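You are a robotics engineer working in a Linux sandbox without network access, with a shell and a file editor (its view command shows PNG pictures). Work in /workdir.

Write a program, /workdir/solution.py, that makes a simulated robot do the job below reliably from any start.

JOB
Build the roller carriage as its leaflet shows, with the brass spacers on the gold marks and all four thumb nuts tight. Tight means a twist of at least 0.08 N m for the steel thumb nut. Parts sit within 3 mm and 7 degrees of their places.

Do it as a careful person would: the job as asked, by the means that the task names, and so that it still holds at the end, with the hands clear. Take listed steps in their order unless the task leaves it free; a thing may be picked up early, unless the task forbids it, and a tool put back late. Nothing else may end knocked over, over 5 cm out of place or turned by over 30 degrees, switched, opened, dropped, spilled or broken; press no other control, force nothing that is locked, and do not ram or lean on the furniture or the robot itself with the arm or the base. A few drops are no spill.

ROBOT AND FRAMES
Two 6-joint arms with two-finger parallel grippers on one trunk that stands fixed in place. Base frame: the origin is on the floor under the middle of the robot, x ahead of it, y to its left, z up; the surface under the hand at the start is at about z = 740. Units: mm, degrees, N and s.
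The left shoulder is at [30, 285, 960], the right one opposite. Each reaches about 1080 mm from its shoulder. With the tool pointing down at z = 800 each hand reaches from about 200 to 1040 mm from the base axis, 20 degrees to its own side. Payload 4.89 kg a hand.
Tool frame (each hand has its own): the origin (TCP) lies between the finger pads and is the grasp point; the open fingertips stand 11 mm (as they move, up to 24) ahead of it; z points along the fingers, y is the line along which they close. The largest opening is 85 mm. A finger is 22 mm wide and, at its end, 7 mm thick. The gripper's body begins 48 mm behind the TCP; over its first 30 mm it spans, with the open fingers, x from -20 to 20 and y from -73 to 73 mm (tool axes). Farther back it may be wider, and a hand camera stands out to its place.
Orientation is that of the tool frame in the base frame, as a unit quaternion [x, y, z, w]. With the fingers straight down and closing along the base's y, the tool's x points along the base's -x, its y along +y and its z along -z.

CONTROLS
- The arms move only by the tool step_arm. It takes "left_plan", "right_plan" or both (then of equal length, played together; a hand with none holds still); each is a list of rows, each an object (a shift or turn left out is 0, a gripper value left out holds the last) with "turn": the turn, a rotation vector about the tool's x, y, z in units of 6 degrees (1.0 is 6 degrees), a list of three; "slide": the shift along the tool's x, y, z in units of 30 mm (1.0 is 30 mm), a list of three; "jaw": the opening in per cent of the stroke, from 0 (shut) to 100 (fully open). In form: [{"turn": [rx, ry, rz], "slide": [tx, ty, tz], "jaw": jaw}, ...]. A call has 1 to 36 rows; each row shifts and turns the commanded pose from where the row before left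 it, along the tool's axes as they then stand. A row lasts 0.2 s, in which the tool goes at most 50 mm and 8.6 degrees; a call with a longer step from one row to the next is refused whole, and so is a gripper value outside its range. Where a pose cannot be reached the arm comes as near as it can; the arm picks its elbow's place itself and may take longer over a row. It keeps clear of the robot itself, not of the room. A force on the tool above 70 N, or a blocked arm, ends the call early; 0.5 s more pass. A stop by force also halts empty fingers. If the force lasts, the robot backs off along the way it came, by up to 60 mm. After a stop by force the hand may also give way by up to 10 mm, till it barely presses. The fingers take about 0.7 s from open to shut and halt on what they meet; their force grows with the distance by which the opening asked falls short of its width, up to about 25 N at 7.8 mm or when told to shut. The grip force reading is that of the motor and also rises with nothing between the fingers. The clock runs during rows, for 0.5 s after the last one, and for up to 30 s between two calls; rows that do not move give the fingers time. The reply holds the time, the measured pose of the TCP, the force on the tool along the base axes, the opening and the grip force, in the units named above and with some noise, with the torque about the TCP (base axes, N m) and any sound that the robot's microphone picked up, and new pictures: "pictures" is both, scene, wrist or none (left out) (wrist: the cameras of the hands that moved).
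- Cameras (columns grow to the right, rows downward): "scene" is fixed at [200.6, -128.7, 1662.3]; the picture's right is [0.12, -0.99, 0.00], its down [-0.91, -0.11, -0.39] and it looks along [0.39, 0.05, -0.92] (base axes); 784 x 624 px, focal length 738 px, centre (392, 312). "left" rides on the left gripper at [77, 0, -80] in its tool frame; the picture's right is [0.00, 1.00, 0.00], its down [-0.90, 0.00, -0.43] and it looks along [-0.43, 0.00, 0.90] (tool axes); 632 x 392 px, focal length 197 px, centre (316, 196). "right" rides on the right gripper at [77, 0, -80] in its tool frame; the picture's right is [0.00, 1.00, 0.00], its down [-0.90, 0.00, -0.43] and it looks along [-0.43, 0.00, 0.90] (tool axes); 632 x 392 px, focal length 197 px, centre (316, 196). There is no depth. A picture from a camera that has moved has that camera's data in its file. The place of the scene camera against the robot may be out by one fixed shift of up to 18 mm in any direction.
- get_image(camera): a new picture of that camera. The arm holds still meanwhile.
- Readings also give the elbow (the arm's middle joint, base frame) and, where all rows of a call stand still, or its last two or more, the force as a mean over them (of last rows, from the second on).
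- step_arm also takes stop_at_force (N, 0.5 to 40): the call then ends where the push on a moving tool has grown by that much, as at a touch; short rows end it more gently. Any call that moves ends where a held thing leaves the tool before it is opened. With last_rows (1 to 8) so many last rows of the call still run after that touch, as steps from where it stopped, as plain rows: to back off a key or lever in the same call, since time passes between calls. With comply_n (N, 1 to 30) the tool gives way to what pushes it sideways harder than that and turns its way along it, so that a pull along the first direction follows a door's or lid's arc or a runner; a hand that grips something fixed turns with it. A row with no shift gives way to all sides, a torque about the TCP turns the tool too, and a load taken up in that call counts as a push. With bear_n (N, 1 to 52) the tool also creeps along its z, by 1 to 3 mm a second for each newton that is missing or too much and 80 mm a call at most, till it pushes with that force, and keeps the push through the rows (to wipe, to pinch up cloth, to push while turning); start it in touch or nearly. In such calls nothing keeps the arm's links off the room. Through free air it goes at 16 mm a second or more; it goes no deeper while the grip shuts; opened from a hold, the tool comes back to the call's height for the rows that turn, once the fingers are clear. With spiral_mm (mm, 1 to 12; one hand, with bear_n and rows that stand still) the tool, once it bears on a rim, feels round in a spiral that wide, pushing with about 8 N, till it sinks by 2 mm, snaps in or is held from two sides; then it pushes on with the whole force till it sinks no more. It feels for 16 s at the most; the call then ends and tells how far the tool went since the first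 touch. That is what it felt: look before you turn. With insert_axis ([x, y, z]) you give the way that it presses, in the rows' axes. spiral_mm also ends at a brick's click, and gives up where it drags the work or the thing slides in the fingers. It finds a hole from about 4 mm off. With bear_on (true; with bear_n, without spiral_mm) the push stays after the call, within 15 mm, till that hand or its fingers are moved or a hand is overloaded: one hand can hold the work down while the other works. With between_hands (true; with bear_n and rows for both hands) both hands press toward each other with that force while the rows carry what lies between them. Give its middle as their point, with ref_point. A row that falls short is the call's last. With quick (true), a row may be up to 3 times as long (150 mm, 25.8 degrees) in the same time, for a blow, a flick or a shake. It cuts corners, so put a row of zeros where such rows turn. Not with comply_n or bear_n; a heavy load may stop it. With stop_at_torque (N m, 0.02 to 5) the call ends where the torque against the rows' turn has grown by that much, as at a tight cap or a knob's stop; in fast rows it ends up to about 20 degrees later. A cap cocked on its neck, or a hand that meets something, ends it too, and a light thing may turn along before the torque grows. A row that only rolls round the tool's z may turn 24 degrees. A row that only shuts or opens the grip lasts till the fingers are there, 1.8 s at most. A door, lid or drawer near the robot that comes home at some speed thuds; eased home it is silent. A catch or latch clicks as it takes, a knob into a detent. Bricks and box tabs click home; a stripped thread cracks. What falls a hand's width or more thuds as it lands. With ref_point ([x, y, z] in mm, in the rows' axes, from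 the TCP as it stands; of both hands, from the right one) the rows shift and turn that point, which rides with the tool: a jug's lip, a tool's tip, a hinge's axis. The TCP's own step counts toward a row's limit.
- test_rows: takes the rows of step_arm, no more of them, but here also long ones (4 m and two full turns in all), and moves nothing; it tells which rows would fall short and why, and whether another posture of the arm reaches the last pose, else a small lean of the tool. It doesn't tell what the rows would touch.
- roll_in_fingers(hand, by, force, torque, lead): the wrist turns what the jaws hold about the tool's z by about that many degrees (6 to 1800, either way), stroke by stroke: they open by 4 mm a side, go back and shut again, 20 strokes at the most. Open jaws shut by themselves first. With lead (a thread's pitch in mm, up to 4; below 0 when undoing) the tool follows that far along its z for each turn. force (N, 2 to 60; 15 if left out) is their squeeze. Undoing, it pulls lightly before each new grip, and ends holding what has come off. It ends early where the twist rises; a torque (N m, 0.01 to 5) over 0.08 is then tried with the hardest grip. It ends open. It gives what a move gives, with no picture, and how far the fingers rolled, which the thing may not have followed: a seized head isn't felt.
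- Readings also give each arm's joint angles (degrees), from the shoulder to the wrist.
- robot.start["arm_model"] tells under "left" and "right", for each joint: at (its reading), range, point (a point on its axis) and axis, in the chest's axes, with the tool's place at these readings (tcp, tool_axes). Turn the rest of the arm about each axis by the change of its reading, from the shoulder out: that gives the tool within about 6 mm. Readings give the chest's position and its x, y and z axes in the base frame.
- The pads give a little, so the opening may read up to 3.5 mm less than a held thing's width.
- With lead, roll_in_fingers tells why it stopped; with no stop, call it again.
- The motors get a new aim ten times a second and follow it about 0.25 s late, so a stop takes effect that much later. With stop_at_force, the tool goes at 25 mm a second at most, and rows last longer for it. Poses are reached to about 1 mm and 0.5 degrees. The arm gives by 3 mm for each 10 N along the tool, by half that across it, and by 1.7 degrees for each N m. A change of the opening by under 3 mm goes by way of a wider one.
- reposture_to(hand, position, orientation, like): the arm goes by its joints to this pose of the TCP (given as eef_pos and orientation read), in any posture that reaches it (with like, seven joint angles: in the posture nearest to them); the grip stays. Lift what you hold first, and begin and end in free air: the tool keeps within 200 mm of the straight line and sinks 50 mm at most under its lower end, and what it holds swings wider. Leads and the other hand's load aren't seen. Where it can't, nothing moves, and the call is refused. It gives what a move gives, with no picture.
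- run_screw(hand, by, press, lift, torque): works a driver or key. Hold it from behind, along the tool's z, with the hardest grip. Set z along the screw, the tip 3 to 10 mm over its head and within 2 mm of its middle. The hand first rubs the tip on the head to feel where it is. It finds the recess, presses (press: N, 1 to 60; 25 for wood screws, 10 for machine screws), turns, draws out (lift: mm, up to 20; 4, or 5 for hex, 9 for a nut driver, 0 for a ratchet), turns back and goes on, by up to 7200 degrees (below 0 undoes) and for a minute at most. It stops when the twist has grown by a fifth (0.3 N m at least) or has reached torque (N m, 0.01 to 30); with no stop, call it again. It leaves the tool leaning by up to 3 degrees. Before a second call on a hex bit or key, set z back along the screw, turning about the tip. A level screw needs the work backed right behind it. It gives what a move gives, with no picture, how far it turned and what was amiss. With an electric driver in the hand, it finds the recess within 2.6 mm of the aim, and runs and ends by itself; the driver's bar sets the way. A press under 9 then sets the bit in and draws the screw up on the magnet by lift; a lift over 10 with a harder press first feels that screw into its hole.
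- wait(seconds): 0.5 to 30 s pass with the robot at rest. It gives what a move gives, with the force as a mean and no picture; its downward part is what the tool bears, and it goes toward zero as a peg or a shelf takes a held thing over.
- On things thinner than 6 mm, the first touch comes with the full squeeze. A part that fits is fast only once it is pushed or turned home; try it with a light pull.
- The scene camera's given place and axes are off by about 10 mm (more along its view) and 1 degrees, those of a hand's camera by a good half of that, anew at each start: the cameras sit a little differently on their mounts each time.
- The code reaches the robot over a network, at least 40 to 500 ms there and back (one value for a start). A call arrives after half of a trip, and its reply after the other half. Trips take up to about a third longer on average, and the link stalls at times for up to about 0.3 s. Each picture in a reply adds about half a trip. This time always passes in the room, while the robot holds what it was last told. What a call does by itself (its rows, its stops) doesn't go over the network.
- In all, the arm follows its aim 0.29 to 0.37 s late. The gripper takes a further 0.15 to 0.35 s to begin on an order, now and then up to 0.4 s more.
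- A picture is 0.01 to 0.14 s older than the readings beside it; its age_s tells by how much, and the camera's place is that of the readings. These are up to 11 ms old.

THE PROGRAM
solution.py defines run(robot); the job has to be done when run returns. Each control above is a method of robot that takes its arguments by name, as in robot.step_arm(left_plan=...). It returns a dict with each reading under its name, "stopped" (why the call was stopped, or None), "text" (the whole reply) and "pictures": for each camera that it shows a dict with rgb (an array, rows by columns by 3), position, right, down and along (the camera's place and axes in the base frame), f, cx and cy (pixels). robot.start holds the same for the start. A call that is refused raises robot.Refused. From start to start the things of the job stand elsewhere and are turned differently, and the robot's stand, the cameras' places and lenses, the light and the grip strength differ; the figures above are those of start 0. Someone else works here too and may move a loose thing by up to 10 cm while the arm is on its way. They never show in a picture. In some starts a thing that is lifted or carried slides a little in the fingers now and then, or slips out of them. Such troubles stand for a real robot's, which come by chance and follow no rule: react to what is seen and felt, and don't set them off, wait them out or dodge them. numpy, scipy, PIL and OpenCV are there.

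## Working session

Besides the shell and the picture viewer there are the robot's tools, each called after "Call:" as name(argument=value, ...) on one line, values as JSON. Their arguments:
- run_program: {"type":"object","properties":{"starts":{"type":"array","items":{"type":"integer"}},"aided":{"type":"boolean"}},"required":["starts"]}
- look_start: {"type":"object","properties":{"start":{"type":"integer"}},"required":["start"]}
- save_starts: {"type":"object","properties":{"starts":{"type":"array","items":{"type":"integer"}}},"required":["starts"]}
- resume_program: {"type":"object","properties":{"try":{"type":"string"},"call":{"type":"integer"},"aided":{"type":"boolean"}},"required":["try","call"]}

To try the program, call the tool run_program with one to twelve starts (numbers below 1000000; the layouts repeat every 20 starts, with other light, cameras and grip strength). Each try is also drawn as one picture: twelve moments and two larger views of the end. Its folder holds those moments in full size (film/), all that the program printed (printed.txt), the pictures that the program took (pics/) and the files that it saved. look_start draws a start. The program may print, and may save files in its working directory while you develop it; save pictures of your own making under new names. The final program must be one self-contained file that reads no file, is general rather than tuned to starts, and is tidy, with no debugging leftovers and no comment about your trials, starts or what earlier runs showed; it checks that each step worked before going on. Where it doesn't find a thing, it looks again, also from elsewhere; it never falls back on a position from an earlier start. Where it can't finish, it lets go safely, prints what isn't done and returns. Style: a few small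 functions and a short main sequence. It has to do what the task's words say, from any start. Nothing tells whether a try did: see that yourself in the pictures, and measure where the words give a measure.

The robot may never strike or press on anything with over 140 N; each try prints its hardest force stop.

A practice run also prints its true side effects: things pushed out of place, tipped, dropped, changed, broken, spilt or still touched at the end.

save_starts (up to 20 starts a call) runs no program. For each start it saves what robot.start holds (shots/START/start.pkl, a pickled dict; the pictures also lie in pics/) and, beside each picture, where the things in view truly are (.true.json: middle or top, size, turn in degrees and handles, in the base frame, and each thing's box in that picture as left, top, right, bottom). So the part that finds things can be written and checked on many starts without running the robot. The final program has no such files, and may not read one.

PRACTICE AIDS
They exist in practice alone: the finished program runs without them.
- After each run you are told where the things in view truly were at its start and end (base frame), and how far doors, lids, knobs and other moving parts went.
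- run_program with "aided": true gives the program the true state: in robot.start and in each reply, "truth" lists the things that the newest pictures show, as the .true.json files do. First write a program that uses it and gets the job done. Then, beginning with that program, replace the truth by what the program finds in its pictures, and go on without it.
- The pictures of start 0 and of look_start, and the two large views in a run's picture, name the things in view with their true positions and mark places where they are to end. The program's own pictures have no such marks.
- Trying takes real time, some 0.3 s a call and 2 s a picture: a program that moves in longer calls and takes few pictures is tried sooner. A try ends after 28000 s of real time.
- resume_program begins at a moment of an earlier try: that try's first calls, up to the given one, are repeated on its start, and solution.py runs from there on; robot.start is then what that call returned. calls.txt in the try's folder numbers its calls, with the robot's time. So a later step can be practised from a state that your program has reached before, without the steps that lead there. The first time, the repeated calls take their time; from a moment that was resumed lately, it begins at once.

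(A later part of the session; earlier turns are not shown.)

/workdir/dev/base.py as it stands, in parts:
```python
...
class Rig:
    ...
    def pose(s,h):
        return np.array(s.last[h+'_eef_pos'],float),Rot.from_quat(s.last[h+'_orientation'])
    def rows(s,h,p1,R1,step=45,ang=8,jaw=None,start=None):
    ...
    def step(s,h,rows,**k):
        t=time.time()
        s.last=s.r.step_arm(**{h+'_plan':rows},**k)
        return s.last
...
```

```bash
cd /workdir/runs/003_start0; cut -c1-330 printed.txt | head -90; head -8 calls.txt | cut -c1-300; ls pics | head -8; cd /workdir; python3 -c "
import pickle,cv2,numpy as np
L=pickle.load(open('runs/003_start0/log.pkl','rb'))
D={t:r['pictures'][c]['rgb'] for t,c,r,s in L}
ims=[D[k] for k in ['l0','l60','j100','j25','j0','nut']]
cv2.imwrite('v/a.png',np.vstack([np.hstack(ims[i:i+2]) for i in (0,2,4)])[...,::-1])
"
```

```text
/workdir/runs/003_start0 ['Refused', 'start']
[{'name': 'black carriage plate', 'centre': [487.0, 5.0, 770.0], 'size': [116.0, 124.0, 60.0], 'yaw': 64.0, 'tilt': 0, 'foot_top_z': [740.0, 800.0]}, {'name': 'round spacer', 'centre': [577.0, -165.0, 746.0], 'size': [16.0, 16.0, 12.0], 'yaw': -1.0, 'tilt': 0, 'foot_top_z': [740.0, 752.0]}, {'name': 'white guide roller', 'centre
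2.2 l move [ 450  450 1100] -> [ 449.4  450.1 1098.6] rot [-0.23 -0.11  0.  ] F [-0.3, 0.2, 0.0] M [-0.04, 0.0, 0.01] w 85.1 g 0.1 stop None
4.4 r move [487 -40 900] -> [486.8 -41.  901.7] rot [-0.23  0.    0.  ] F [-0.2, 0.1, -0.4] M [0.03, -0.05, 0.0] w 85.4 g 0.0 stop None
time_s: 4.4
left_eef_pos: [449.2, 451.1, 1098.9]
left_orientation: [0.0, 1.0, 0.0, 0.0]
left_wrist_force: [0.3, -0.3, 1.0]
left_moment: [0.01, -0.05, 0.02]
left_gripper_width: 85.1
left_finger_force: 0.1
left_joint angles: [-24.6, -17.0, 0.0, 110.8, 93.7, 90.0, -24.6]
left_elbow: [-49.9, 364.1, 1368.6]
right_eef_pos: [486.8, -41.0, 901.7]
right_orientation: [0.0, 1.0, -0.002, 0.0]
right_wrist_force: [-0.2, 0.1, -0.4]
right_moment: [0.03, -0.05, 0.0]
right_gripper_width: 85.4
right_finger_force: 0.0
right_joint angles: [28.1, 18.0, 0.0, 106.2, 124.1, 90.2, 28.1]
right_elbow: [172.1, -353.7, 1365.0]
right joints allow a turn about the tool's z of: [140.0, -200.0]
chest position: [-0.2, -0.0, 959.9]
chest axes: [[1.0, 0.0, 0.0001], [0.0, 1.0, 0.0], [-0.0001, 0.0, 1.0]]
dict_keys(['stopped', 'text', 'taken', 'truth', 'pictures']) taken
5.6 r still -> [487.1 -41.4 902. ] rot [0. 0. 0.] F [-0.6, 0.7, -0.2] M [-0.01, -0.02, 0.0] w 85.4 g 0.0 stop None
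6.6 r still -> [487.1 -41.4 902. ] rot [0. 0. 0.] F [-0.2, 0.1, -0.2] M [0.01, 0.0, -0.02] w 85.4 g 0.1 stop None
7.6 r still -> [487.2 -41.4 902. ] rot [0. 0. 0.] F [0.0, -0.8, 0.3] M [-0.02, 0.02, -0.01] w 85.4 g 0.0 stop None
8.6 r 0.3mm -> [487.1 -40.6 901. ] rot [0. 0. 0.] F [0.4, -0.3, 0.5] M [-0.01, -0.01, -0.01] w 85.4 g 0.1 stop None
9.6 r 0.3mm -> [486.1 -40.5 901.2] rot [0. 0. 0.] F [0.7, 0.3, -0.6] M [0.01, 0.03, 0.02] w 85.4 g 0.0 stop None
10.6 r -0.3mm -> [486.2 -40.5 901.2] rot [0. 0. 0.] F [0.1, -0.3, -0.2] M [0.04, -0.01, -0.02] w 85.4 g 0.0 stop None
11.6 r move [487 -40 880] -> [487.  -39.6 877.9] rot [0. 0. 0.] F [-0.9, -0.6, 0.0] M [0.0, -0.01, -0.04] w 85.4 g 0.0 stop None
[28.2, 20.0, 0.0, 107.6, 127.6, 90.0, 28.1]
13.0 r move [487   5 835] -> [486.1   5.  834.4] rot [-0.11  0.    0.  ] F [0.3, 0.3, 0.0] M [0.01, 0.01, 0.02] w 85.4 g 0.1 stop None
15.6 r move [487 -40 880] -> [489.  -39.  881.1] rot [ 0.06 -0.1   0.  ] F [-0.1, -0.6, -0.1] M [-0.03, 0.02, 0.01] w 85.4 g 0.1 stop None
[28.1, 19.9, 0.0, 107.3, 127.3, 90.0, -31.9]
17.1 r move [487   5 835] -> [486.3   5.7 834.2] rot [-0.1  -0.06  0.  ] F [-0.4, 0.0, 0.1] M [0.02, -0.01, -0.02] w 85.4 g 0.1 stop None
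19.7 r move [487 -40 880] -> [487.6 -41.8 880.4] rot [ 0.16  0.04 -0.1 ] F [0.0, -0.1, 0.5] M [0.03, 0.0, 0.01] w 85.4 g 0.0 stop None
[27.9, 19.7, 0.0, 107.6, 127.3, 89.8, -92.1]
21.1 r move [487   5 835] -> [486.8   6.3 835.8] rot [ 0.02  0.26 -0.16] F [-0.1, 0.1, 0.7] M [0.0, 0.0, 0.01] w 85.4 g 0.1 stop None
24.5 r move [487 -40 880] -> [486.5 -40.5 880.1] rot [ 0.06 -0.22  0.27] F [-1.0, -0.2, 0.7] M [0.03, 0.0, 0.0] w 85.4 g 0.1 stop None
[28.1, 19.7, 0.0, 107.8, 127.7, 90.1, -2.1]
26.0 r move [487   5 835] -> [487.3   5.1 834.4] rot [-0.17  0.19  0.16] F [0.0, -0.9, 0.7] M [-0.02, -0.01, -0.02] w 85.4 g 0.1 stop None
29.4 r move [487 -40 880] -> [486.5 -40.5 879.3] rot [ 0.24 -0.27 -0.26] F [-0.1, 0.7, 0.5] M [0.0, 0.02, -0.01] w 85.4 g 0.0 stop None
[28.0, 19.7, 0.0, 108.0, 128.0, 89.8, 88.3]
30.9 r move [487   5 835] -> [487.1   6.4 836.2] rot [-0.45  0.13 -0.1 ] F [-0.5, 0.0, 0.4] M [0.0, -0.03, 0.02] w 85.4 g 0.1 stop None
33.5 r move [487 -40 880] -> [486.4 -41.5 879.2] rot [ 0.31 -0.08  0.26] F [1.0, 0.9, 0.0] M [0.0, -0.03, -0.01] w 85.4 g 0.1 stop None
[27.9, 19.6, 0.0, 108.0, 127.9, 89.7, 147.6]
34.9 r move [487   5 835] -> [487.    4.6 834.4] rot [-0.39  0.44 -0.16] F [0.2, 0.1, -0.1] M [-0.03, 0.01, -0.02] w 85.4 g 0.0 stop None
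39.1 r move [ 429 -122  835] -> [ 429.7 -122.1  835.2] rot [ 0.57 -0.34  0.  ] F [-0.8, -0.5, 0.3] M [-0.02, -0.01, 0.01] w 85.4 g 0.0 stop None
40.1 r move [ 429 -122  800] -> [ 428.8 -122.1  799.5] rot [-0.11  0.11 -0.11] F [-0.5, -0.2, -0.7] M [-0.02, 0.0, 0.0] w 85.4 g 0.1 stop None
41.1 r jaw -> [ 428.7 -122.2  799.8] rot [-0.11  0.   -0.11] F [-0.5, 0.4, 0.4] M [-0.01, 0.01, -0.01] w 85.4 g 0.0 stop None
43.0 r move [ 429 -122  800] -> [ 428.7 -122.2  799.8] rot [-0.11  0.   -0.11] F [0.3, 1.2, -0.2] M [0.0, 0.01, -0.01] w 51.2 g 0.1 stop None
44.0 r jaw -> [ 428.7 -122.2  799.8] rot [-0.11  0.   -0.11] F [-0.1, 0.4, 0.6] M [-0.04, 0.0, 0.02] w 51.2 g 0.0 stop None
45.9 r move [ 429 -122  800] -> [ 429.8 -121.2  799.8] rot [-0.11  0.    0.34] F [-0.3, -0.1, 0.2] M [-0.02, -0.02, 0.0] w 33.8 g 0.0 stop None
46.9 r jaw -> [ 429.8 -121.2  799.9] rot [-0.11  0.    0.34] F [-0.6, -0.5, 0.2] M [-0.03, 0.0, 0.0] w 33.8 g 0.0 stop None
48.9 r move [ 429 -122  800] -> [ 429.  -122.2  799.9] rot [-0.11  0.   -0.11] F [-0.7, -0.4, 0.7] M [0.02, 0.01, -0.01] w 21.0 g 0.0 stop None
49.9 r jaw -> [ 429.  -122.2  799.9] rot [-0.11  0.   -0.11] F [0.1, 0.2, 0.3] M [-0.02, 0.02, 0.02] w 21.0 g 0.0 stop None
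51.7 r move [ 429 -122  800] -> [ 429.  -122.2  799.9] rot [-0.11  0.   -0.11] F [-0.3, -0.9, -0.4] M [-0.04, -0.01, -0.02] w 0.0 g 19.6 stop None
52.7 r jaw -> [ 429.  -122.2  799.9] rot [-0.11  0.   -0.11] F [0.8, -0.4, -0.4] M [0.02, -0.03, -0.02] w 0.0 g 19.1 stop None
54.4 r move [ 512 -206  790] -> [ 510.7 -207.5  789.9] rot [ 0.34  0.23 -0.11] F [0.8, -0.1, -0.5] M [0.02, 0.02, 0.04] w 43.0 g 0.0 stop None
56.2 r move [ 660 -130  790] -> [ 660.  -128.9  791.5] rot [-0.11  0.11  0.23] F [-0.5, -0.4, -0.1] M [-0.01, -0.02, 0.02] w 43.0 g 0.1 stop None
58.6 r move [542 -99 790] -> [542.1 -97.9 788.8] rot [ 0.15 -0.31  0.18] F [-1.6, 0.0, 0.1] M [-0.01, -0.01, 0.03] w 43.0 g 0.0 stop None
61.0 r move [610 -70 775] -> [611.4 -69.7 773.9] rot [-0.23  0.23 -0.34] F [0.3, 0.1, -0.4] M [-0.03, -0.01, 0.02] w 0.0 g 20.0 stop None
65.2 r move [610 -70 750] -> [609.9 -69.8 763.8] rot [-0.23  0.11 -0.23] F [0.2, -0.7, 0.2] M [0.03, 0.01, 0.02] w 0.0 g 20.4 stop stopped in row 13 (right hand): the force on the tool changed by as much as was asked; the commanded pose now lies on the row's line, as far along as the tool got
['time_s: 65.2', 'left_eef_pos: [449.4, 450.8, 1098.9]']
66.4 r wait -> [609.9 -69.8 763.8] rot [-0.23  0.11 -0.23] F [-0.9, 0.8, -0.1] M [0.0, 0.0, 0.01] w 0.0 g 20.5 stop None
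67.4 r up10 -> [609.6 -70.1 773.4] rot [-0.23  0.11 -0.23] F [-0.5, -0.1, 0.0] M [0.03, -0.01, 0.02] w 0.0 g 20.1 stop None
69.1 r move [610 -70 775] -> [610.3 -69.9 775.1] rot [0.34 0.23 0.34] F [-0.2, 0.5, -1.4] M [0.01, 0.01, 0.01] w 17.0 g 0.0 stop None
73.4 r move [610 -70 750] -> [610.  -70.2 764.3] rot [0.34 0.23 0.34] F [0.8, 0.0, 0.9] M [0.01, -0.01, 0.02] w 17.0 g 0.0 stop stopped in row 14 (right hand): the force on the tool changed by as much as was asked; the commanded pose now lies on the row's line, as far along as the tool got
['time_s: 73.4', 'left_eef_pos: [449.4, 450.8, 1098.9]']
74.6 r wait -> [610.  -70.2 764.3] rot [0.34 0.23 0.34] F [0.1, 0.1, 0.1] M [0.02, 0.01, 0.01] w 17.0 g 0.0 stop None
75.6 r up10 -> [609.6 -70.3 773.3] rot [0.34 0.23 0.34] F [-0.1, 0.0, 0.9] M [0.03, 0.03, -0.02] w 17.0 g 0.0 stop None
77.2 r move [610 -70 775] -> [609.8 -70.5 775.6] rot [-0.11 -0.34 -0.23] F [-0.1, 0.5, 0.6] M [-0.02, 0.01, 0.01] w 34.3 g 0.2 stop None
81.9 r move [610 -70 750] -> [610.8 -69.3 763.2] rot [-0.11 -0.34 -0.23] F [0.1, -0.2, 0.2] M [0.0, 0.02, -0.01] w 34.3 g 0.1 stop stopped in row 15 (right hand): the force on the tool changed by as much as was asked; the commanded pose now lies on the row's line, as far along as the tool got
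['time_s: 81.9', 'left_eef_pos: [449.4, 450.8, 1098.9]']
83.0 r wait -> [610.8 -69.3 763.2] rot [-0.11 -0.34 -0.23] F [0.3, 0.0, 0.0] M [0.03, -0.03, -0.03] w 34.3 g 0.1 stop None
84.0 r up10 -> [610.5 -69.4 773.4] rot [-0.11 -0.34 -0.23] F [0.1, -0.8, 0.1] M [0.03, -0.03, 0.01] w 34.3 g 0.1 stop None
85.7 r move [610 -70 775] -> [609.9 -70.5 775.2] rot [-0.23  0.11  0.34] F [0.8, -0.4, -0.3] M [0.0, -0.02, -0.01] w 50.8 g 0.1 stop None
90.5 r move [610 -70 750] -> [610.  -69.9 760.6] rot [-0.11  0.11 -0.23] F [0.2, -0.6, 0.2] M [0.01, -0.05, 0.0] w 50.8 g 0.3 stop stopped in row 16 (right hand): the force on the tool changed by as much as was asked; the commanded pose now lies on the row's line, as far along as the tool got
['time_s: 90.5', 'left_eef_pos: [449.4, 450.8, 1098.9]']
91.7 r wait -> [610.  -69.9 760.6] rot [-0.11  0.11 -0.23] F [-0.6, 0.7, 0.2] M [-0.02, -0.04, 0.01] w 50.8 g 0.0 stop None
92.7 r up10 -> [610.  -70.5 770.6] rot [-0.11  0.11 -0.23] F [0.3, -0.3, 0.4] M [-0.02, -0.02, 0.03] w 50.8 g 0.0 stop None
1 2.2 s step_arm
2 4.4 s step_arm
3 4.5 s get_image
4 5.6 s step_arm
5 6.6 s step_arm
6 7.6 s step_arm
7 8.6 s step_arm
8 9.6 s step_arm
000_left.json
000_left.png
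000_right.json
000_right.png
000_scene.json
000_scene.png
003_right.json
003_right.png
```

View /workdir/v/a.png

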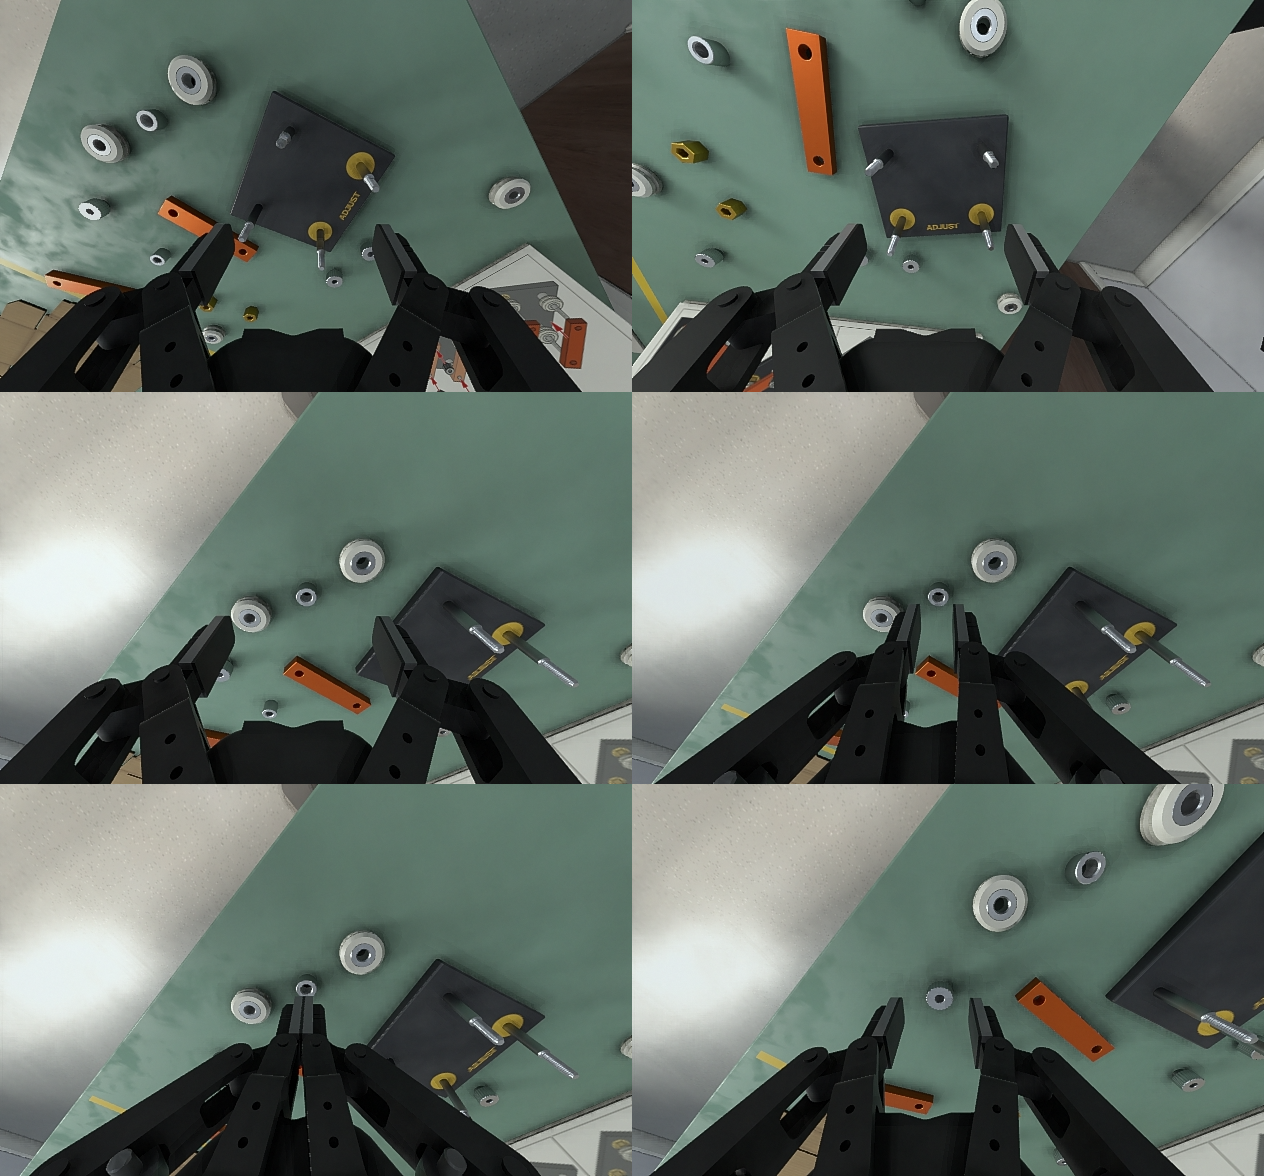

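```bash
cd /workdir; python3 -c "
import pickle,cv2,numpy as np
L=pickle.load(open('runs/003_start0/log.pkl','rb'))
D={t:r['pictures'][c]['rgb'] for t,c,r,s in L}
z=lambda im,s:cv2.resize(im,None,fx=s,fy=s,interpolation=cv2.INTER_CUBIC)
a=z(D['nut'][0:260,272:632],4); b=z(D['j100'][160:310,240:600],4)
cv2.imwrite('v/a.png',np.vstack([a,b])[...,::-1])
"
cat dev/base.py > solution.py; cat >> solution.py <<'E'
def run(robot):
    g=Rig(robot); h='right'
    cmd=[*g.pose(h)]
    def go(d,tag,rot=(0,0,0),still=0,step=45,**k):
        p=cmd[0]+np.array(d); R=Rot.from_rotvec(rot,degrees=True)*cmd[1]
        t=time.time()
        g.step(h,g.rows(h,p,R,start=cmd,step=step)+[{}]*still,**k); cmd[:]=p,R
        q,Q=g.pose(h)
        print(f"{g.last['time_s']:.1f} {time.time()-t:.1f}",tag,np.round(d,1),'err',np.round(q-p,1),np.round((Q*R.inv()).as_rotvec(degrees=True),2))
    go([-100,100,-100],'big')
    rng=np.random.default_rng(0)
    for i in range(3): go([0,0,0],'none')
    for i in range(8): go([.2,0,0],'x')
    for i in range(8): go([-.2,0,0],'x')
    for i in range(6): go([0,.5,0],'y')
    for i in range(6): go([0,-.5,0],'y')
    for i in range(6): go([0,0,-1],'z')
    for i in range(6): go([0,0,-3],'z')
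    for i in range(6): go([0,0,-10],'z')
    for i in range(6): go([0,0,30*(-1)**i],'z')
    for i in range(6): go([0,0,30*(-1)**i],'z still',still=3)
    for i in range(6): go([0,0,10*(-1)**i],'z force',step=2,stop_at_force=5)
    for i in range(6): go([0,0,2],'z force',step=1,stop_at_force=5)
    for i in range(4): go([0,0,10*(-1)**i],'z comply',step=2,comply_n=3)
    for i in range(4): go([0,0,0],'rot',rot=(0.2,0,0))
    for i in range(4): go([0,0,0],'rot',rot=(0,0,40*(-1)**i))
E
```

```text
(no output)
```

View /workdir/v/a.png

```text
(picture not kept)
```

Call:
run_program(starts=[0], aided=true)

```text
start 0: the program ran to its end; ended at 104 s after 86 calls; force stops 0; side effects: none; picture: runs/004_start0/film.png
truly, at the start (base frame, mm): black carriage plate middle [487.0, 5.0, 770.0], turned 64.0 degrees; round spacer middle [577.0, -165.0, 746.0], turned -1.0 degrees; white guide roller middle [401.0, -81.0, 746.0], turned 119.0 degrees; round spacer middle [429.0, -122.0, 746.0], turned -29.0 degrees; white guide roller middle [493.0, 203.0, 746.0], turned 46.0 degrees; brass spacer middle [660.0, -130.0, 746.0], turned -65.0 degrees; white guide roller middle [448.0, -169.0, 746.0], turned -48.0 degrees; brass spacer middle [682.0, -76.0, 746.0], turned -21.0 degrees; white guide roller middle [731.0, -139.0, 746.0], turned 89.0 degrees; orange bridge bar middle [542.0, -99.0, 744.0], turned 141.0 degrees; orange bridge bar middle [633.0, -266.0, 744.0], turned -22.0 degrees; steel thumb nut middle [759.0, -48.0, 747.0], turned -65.0 degrees; steel thumb nut middle [609.0, 37.0, 747.0], turned -168.0 degrees; steel thumb nut middle [565.0, 74.0, 747.0], turned -83.0 degrees; steel thumb nut middle [512.0, -206.0, 747.0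], turned -30.0 degrees; flat spares box inner wall middle [720.0, -296.0, 741.0], turned to 0.0 degrees (shut 90.0, open 0.0)
truly, at the end (base frame, mm): black carriage plate middle [487.0, 5.0, 770.0], turned 64.0 degrees; round spacer middle [577.0, -165.0, 746.0], turned -1.0 degrees; white guide roller middle [401.0, -81.0, 746.0], turned 119.0 degrees; round spacer middle [429.0, -122.0, 746.0], turned -29.0 degrees; white guide roller middle [493.0, 203.0, 746.0], turned 46.0 degrees; brass spacer middle [660.0, -130.0, 746.0], turned -65.0 degrees; white guide roller middle [448.0, -169.0, 746.0], turned -48.0 degrees; brass spacer middle [682.0, -76.0, 746.0], turned -21.0 degrees; white guide roller middle [731.0, -139.0, 746.0], turned 89.0 degrees; orange bridge bar middle [542.0, -99.0, 744.0], turned 141.0 degrees; orange bridge bar middle [633.0, -266.0, 744.0], turned -22.0 degrees; steel thumb nut middle [759.0, -48.0, 747.0], turned -65.0 degrees; steel thumb nut middle [609.0, 37.0, 747.0], turned -168.0 degrees; steel thumb nut middle [565.0, 74.0, 747.0], turned -83.0 degrees; steel thumb nut middle [512.0, -206.0, 747.0], turned -30.0 degrees; flat spares box inner wall middle [720.0, -296.0, 741.0], turned to 0.0 degrees (shut 90.0, open 0.0)
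truly, parts that move: flat spares box inner wall turns from 90 (shut) to 0 (open) degrees: 0 at the start, 0 to 0 on the way, 0 at the end
0 -10] err [-0.3 -0.3  0.3] [0. 0. 0.]
46.8 1.4 z [  0   0 -10] err [-1.2 -0.2  0.1] [0. 0. 0.]
48.0 0.7 z [  0   0 -10] err [-0.6 -0.5  0.7] [0. 0. 0.]
49.0 0.6 z [  0   0 -10] err [-0.9 -0.7 -0.4] [0. 0. 0.]
50.0 0.6 z [  0   0 -10] err [-0.5 -0.3  0.6] [0. 0. 0.]
51.0 0.6 z [  0   0 -10] err [-0.4 -1.3  0. ] [0. 0. 0.]
52.0 1.7 z [ 0  0 30] err [-0.6 -0.4  0.9] [ 0.   -0.11  0.  ]
53.0 0.8 z [  0   0 -30] err [-0.7 -0.1  2.8] [0.   0.11 0.  ]
54.0 0.7 z [ 0  0 30] err [-1.2  1.2  2.2] [ 0.   -0.11  0.  ]
55.0 0.6 z [  0   0 -30] err [-1.2  2.3  0.4] [0. 0. 0.]
56.0 0.7 z [ 0  0 30] err [-0.1  1.1 -0.1] [ 0.   -0.11  0.  ]
57.0 1.6 z [  0   0 -30] err [ 0.3 -0.7 -0.6] [0. 0. 0.]
58.6 1.0 z still [ 0  0 30] err [-0.1 -0.5 -0.5] [0. 0. 0.]
60.2 0.9 z still [  0   0 -30] err [-0.3 -0.7  0.2] [0. 0. 0.]
61.8 1.1 z still [ 0  0 30] err [-1.   1.4  0.1] [0. 0. 0.]
63.4 1.8 z still [  0   0 -30] err [-0.6  0.3 -0.4] [0. 0. 0.]
65.0 1.1 z still [ 0  0 30] err [1.1 0.7 0.4] [0. 0. 0.]
66.6 0.8 z still [  0   0 -30] err [-0.7  0.4 -1.1] [0. 0. 0.]
68.4 1.0 z force [ 0  0 10] err [ 0.4 -0.3 -0.4] [0. 0. 0.]
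70.2 1.8 z force [  0   0 -10] err [ 0.4 -0.3  0.3] [0. 0. 0.]
72.0 1.0 z force [ 0  0 10] err [-0.   0.7  0.1] [0. 0. 0.]
73.8 1.1 z force [  0   0 -10] err [ 0.1 -0.4  0. ] [0. 0. 0.]
75.6 2.0 z force [ 0  0 10] err [-0.3 -0.2  0.1] [0. 0. 0.]
77.4 1.0 z force [  0   0 -10] err [0.6 0.3 0.2] [0. 0. 0.]
78.6 0.7 z force [0 0 2] err [0.4 0.5 0.3] [0. 0. 0.]
79.8 0.7 z force [0 0 2] err [-0.2  0.4  0.1] [0. 0. 0.]
81.0 1.6 z force [0 0 2] err [-0.   0.4  0.2] [0. 0. 0.]
82.2 0.7 z force [0 0 2] err [-0.   0.4 -0.1] [0. 0. 0.]
83.4 0.7 z force [0 0 2] err [-0.   0.2  0. ] [0. 0. 0.]
84.6 0.7 z force [0 0 2] err [-0.1 -0.6 -0.1] [0. 0. 0.]
86.4 1.0 z comply [ 0  0 10] err [-0.3 -0.8  0.7] [0. 0. 0.]
88.2 2.0 z comply [  0   0 -10] err [-0.  -0.6 -0.2] [0. 0. 0.]
90.0 1.2 z comply [ 0  0 10] err [-0.4 -0.7  0.3] [0. 0. 0.]
91.8 1.2 z comply [  0   0 -10] err [-0.5 -0.5  0.5] [0. 0. 0.]
92.8 1.4 rot [0 0 0] err [-0.5 -0.5  0.4] [-0.2  0.   0. ]
93.9 0.7 rot [0 0 0] err [-0.5 -0.6  0.4] [0.06 0.   0.  ]
94.9 0.6 rot [0 0 0] err [-0.5 -0.6  0.5] [-0.14  0.    0.  ]
95.9 0.6 rot [0 0 0] err [ 0.4 -0.5  0.6] [-0.34  0.11  0.  ]
97.9 1.2 rot [0 0 0] err [-0.5 -0.7 -0.4] [-0.08  0.04 -0.12]
99.9 1.9 rot [0 0 0] err [-0.7  0.3 -0.2] [ 0.    0.12 -0.11]
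101.9 1.1 rot [0 0 0] err [-0.6 -0.6  0. ] [-0.02  0.19  0.13]
103.9 1.1 rot [0 0 0] err [-0.   0.   0.3] [0.   0.11 0.12]
```

```bash
cd /workdir; head -50 $(ls -d runs/* | tail -1)/printed.txt
```

```text
1.6 0.8 big [-100  100 -100] err [-1.7  0.7 -0.4] [-0.11 -0.11  0.  ]
2.6 0.5 none [0 0 0] err [-1.5  0.4 -0.3] [0. 0. 0.]
3.6 0.6 none [0 0 0] err [-1.5  0.4 -0.4] [0. 0. 0.]
4.6 0.6 none [0 0 0] err [-1.5  0.4 -0.4] [0. 0. 0.]
5.6 0.5 x [0.2 0.  0. ] err [-1.7  0.4 -0.4] [0. 0. 0.]
6.6 1.4 x [0.2 0.  0. ] err [-0.8  0.5 -0.1] [0. 0. 0.]
7.6 0.5 x [0.2 0.  0. ] err [-1.1  0.5 -0.1] [0. 0. 0.]
8.6 0.5 x [0.2 0.  0. ] err [-1.3  0.5 -0.1] [0. 0. 0.]
9.6 0.5 x [0.2 0.  0. ] err [-0.5  0.7 -0.2] [0. 0. 0.]
10.6 0.5 x [0.2 0.  0. ] err [-0.6 -0.5 -0.2] [0. 0. 0.]
11.6 1.1 x [0.2 0.  0. ] err [-0.7 -0.5 -0.2] [0. 0. 0.]
12.6 0.5 x [0.2 0.  0. ] err [-0.9 -0.5 -0.2] [0. 0. 0.]
13.6 0.8 x [-0.2  0.   0. ] err [-0.7 -0.5 -0.2] [0. 0. 0.]
14.6 0.7 x [-0.2  0.   0. ] err [-0.5 -0.5 -0.2] [0. 0. 0.]
15.6 0.7 x [-0.2  0.   0. ] err [-0.3 -0.5 -0.2] [0. 0. 0.]
16.6 1.6 x [-0.2  0.   0. ] err [-0.1 -0.5 -0.2] [0. 0. 0.]
17.6 0.7 x [-0.2  0.   0. ] err [ 0.1 -0.5 -0.2] [0. 0. 0.]
18.6 0.6 x [-0.2  0.   0. ] err [ 0.3 -0.5 -0.2] [0. 0. 0.]
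19.6 0.8 x [-0.2  0.   0. ] err [ 0.4 -0.5 -0.2] [0. 0. 0.]
20.6 0.5 x [-0.2  0.   0. ] err [ 0.7 -0.5 -0.2] [0. 0. 0.]
21.6 1.5 y [0.  0.5 0. ] err [-0.2 -0.1 -0.2] [0. 0. 0.]
22.6 0.6 y [0.  0.5 0. ] err [-0.  -0.7 -0.3] [0. 0. 0.]
23.6 0.5 y [0.  0.5 0. ] err [ 0.7  0.  -0.3] [0. 0. 0.]
24.6 0.5 y [0.  0.5 0. ] err [ 0.6  0.4 -0.2] [0. 0. 0.]
25.6 0.5 y [0.  0.5 0. ] err [ 0.6 -0.1 -0.2] [0. 0. 0.]
26.6 1.3 y [0.  0.5 0. ] err [ 0.5  0.6 -0.1] [0. 0. 0.]
27.6 0.5 y [ 0.  -0.5  0. ] err [ 0.5  1.1 -0.1] [0. 0. 0.]
28.6 0.5 y [ 0.  -0.5  0. ] err [ 0.8  0.5 -0.3] [0. 0. 0.]
29.6 0.5 y [ 0.  -0.5  0. ] err [ 0.8  1.1 -0.3] [0. 0. 0.]
30.7 0.5 y [ 0.  -0.5  0. ] err [ 0.1  0.7 -0.1] [0. 0. 0.]
31.7 1.3 y [ 0.  -0.5  0. ] err [ 0.2  0.2 -0.2] [0. 0. 0.]
32.7 0.5 y [ 0.  -0.5  0. ] err [ 0.2  0.7 -0.2] [0. 0. 0.]
33.7 0.5 z [ 0  0 -1] err [ 0.1  0.7 -0.1] [0. 0. 0.]
34.7 0.5 z [ 0  0 -1] err [ 0.1  0.7 -0.3] [0. 0. 0.]
35.8 0.5 z [ 0  0 -1] err [ 0.1  0.8 -0.1] [0. 0. 0.]
36.8 1.4 z [ 0  0 -1] err [ 0.4 -0.3 -0.5] [0. 0. 0.]
37.8 0.8 z [ 0  0 -1] err [ 0.4 -0.3 -0.4] [0. 0. 0.]
38.8 0.6 z [ 0  0 -1] err [ 0.3 -0.2 -0.3] [0. 0. 0.]
39.8 0.6 z [ 0  0 -3] err [ 0.4 -0.3 -0.5] [0. 0. 0.]
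40.8 0.6 z [ 0  0 -3] err [ 0.4 -0.3 -0.5] [0. 0. 0.]
41.8 1.3 z [ 0  0 -3] err [ 0.4 -0.3 -0.5] [0. 0. 0.]
42.8 0.5 z [ 0  0 -3] err [-0.5 -0.3 -0.7] [0. 0. 0.]
43.8 0.6 z [ 0  0 -3] err [-0.3 -0.4 -0.6] [0. 0. 0.]
44.8 0.6 z [ 0  0 -3] err [-0.6 -0.4 -0.7] [0. 0. 0.]
45.8 0.5 z [  0   0 -10] err [-0.3 -0.3  0.3] [0. 0. 0.]
46.8 1.4 z [  0   0 -10] err [-1.2 -0.2  0.1] [0. 0. 0.]
48.0 0.7 z [  0   0 -10] err [-0.6 -0.5  0.7] [0. 0. 0.]
49.0 0.6 z [  0   0 -10] err [-0.9 -0.7 -0.4] [0. 0. 0.]
50.0 0.6 z [  0   0 -10] err [-0.5 -0.3  0.6] [0. 0. 0.]
51.0 0.6 z [  0   0 -10] err [-0.4 -1.3  0. ] [0. 0. 0.]
```

```bash
cd /workdir; cat > dev/cal0.py <<'E'
import pickle,cv2,numpy as np,json
from scipy.spatial.transform import Rotation as Rot
from scipy.optimize import least_squares
np.set_printoptions(suppress=True,precision=2,linewidth=160)
L=pickle.load(open('runs/003_start0/log.pkl','rb'))
for t,c,r,s in L[:8]:
    p=r['pictures'][c]; R=Rot.from_quat(s[c+'_orientation'])
    print(t,R.inv().apply(p['position']-s[c+'_eef_pos']),np.round(R.inv().apply(p['along']),4)*100,p['age_s'])
for i in range(6):
    s=pickle.load(open(f'shots/{i}/start.pkl','rb'))
    for c in ['left','right']:
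        p=s['pictures'][c]; R=Rot.from_quat(s[c+'_orientation'])
        print(i,c,R.inv().apply(p['position']-s[c+'_eef_pos']),np.round(R.inv().apply(p['along']),4)*100,np.array(s['arm_model'][c]['tcp'])+[0,0,960]-s[c+'_eef_pos'])
E
python3 dev/cal0.py; python3 -c "
import pickle,cv2,numpy as np
S=[pickle.load(open(f'shots/{i}/start.pkl','rb')) for i in range(20)]
ims=[S[i]['pictures'][c]['rgb'] for i,c in zip([1,3,5,6,7,9,11,12,13,14,16,18],['left','right']*6)]
cv2.imwrite('v/a.png',np.vstack([np.hstack(ims[i:i+3]) for i in (0,3,6,9)])[...,::-1])
"
```

```text
a [ 76.2   -0.32 -80.3 ] [-43.02   0.41  90.27] 0.043
y0 [ 76.4  -0.1 -80.4] [-42.98   0.17  90.3 ] 0.056
l0 [ 76.2    0.14 -79.9 ] [-43.02   0.31  90.28] 0.029
y60 [ 76.64  -0.3  -80.23] [-43.18   0.04  90.19] 0.053
l60 [ 76.84  -0.58 -79.92] [-43.34   0.08  90.13] 0.046
y120 [ 77.32  -0.69 -80.21] [-43.2    0.13  90.19] 0.027
l120 [ 77.53  -0.54 -79.99] [-43.13  -0.15  90.22] 0.053
y30 [ 76.37  -0.14 -80.1 ] [-43.1   -0.02  90.24] 0.032
0 left [ 76.1  -1.2 -80.4] [-43.01   0.14  90.28] [-0.1 -0.1 -0.2]
0 right [ 76.2   0.1 -80.2] [-43.03   0.21  90.27] [ 0.   0.  -0.1]
1 left [ 75.7  -0.1 -80.3] [-43.21  -0.09  90.18] [0.1 0.  0. ]
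1 right [ 76.7   0.6 -79.9] [-43.27  -0.04  90.15] [0. 0. 0.]
2 left [ 76.    1.7 -80.5] [-43.11   0.01  90.23] [ 0.1  0.1 -0.1]
2 right [ 77.1   0.5 -80.4] [-43.07   0.1   90.25] [ 0.1 -0.1  0. ]
3 left [ 77.6  -1.  -80.2] [-43.12  -0.06  90.23] [-0.2  0.1 -0.2]
3 right [ 76.6  -0.7 -80. ] [-43.12  -0.03  90.22] [ 0.1 -0.1 -0.1]
4 left [ 77.1  -1.1 -80.5] [-43.06   0.06  90.26] [0.  0.1 0.1]
4 right [ 76.5  -0.4 -80.2] [-43.09   0.09  90.24] [-0.1 -0.1  0. ]
5 left [ 78.6   0.3 -80.6] [-43.1    0.04  90.23] [-0.1  0.   0.1]
5 right [ 77.3  -0.6 -80.3] [-43.11   0.04  90.23] [0.  0.1 0. ]
```

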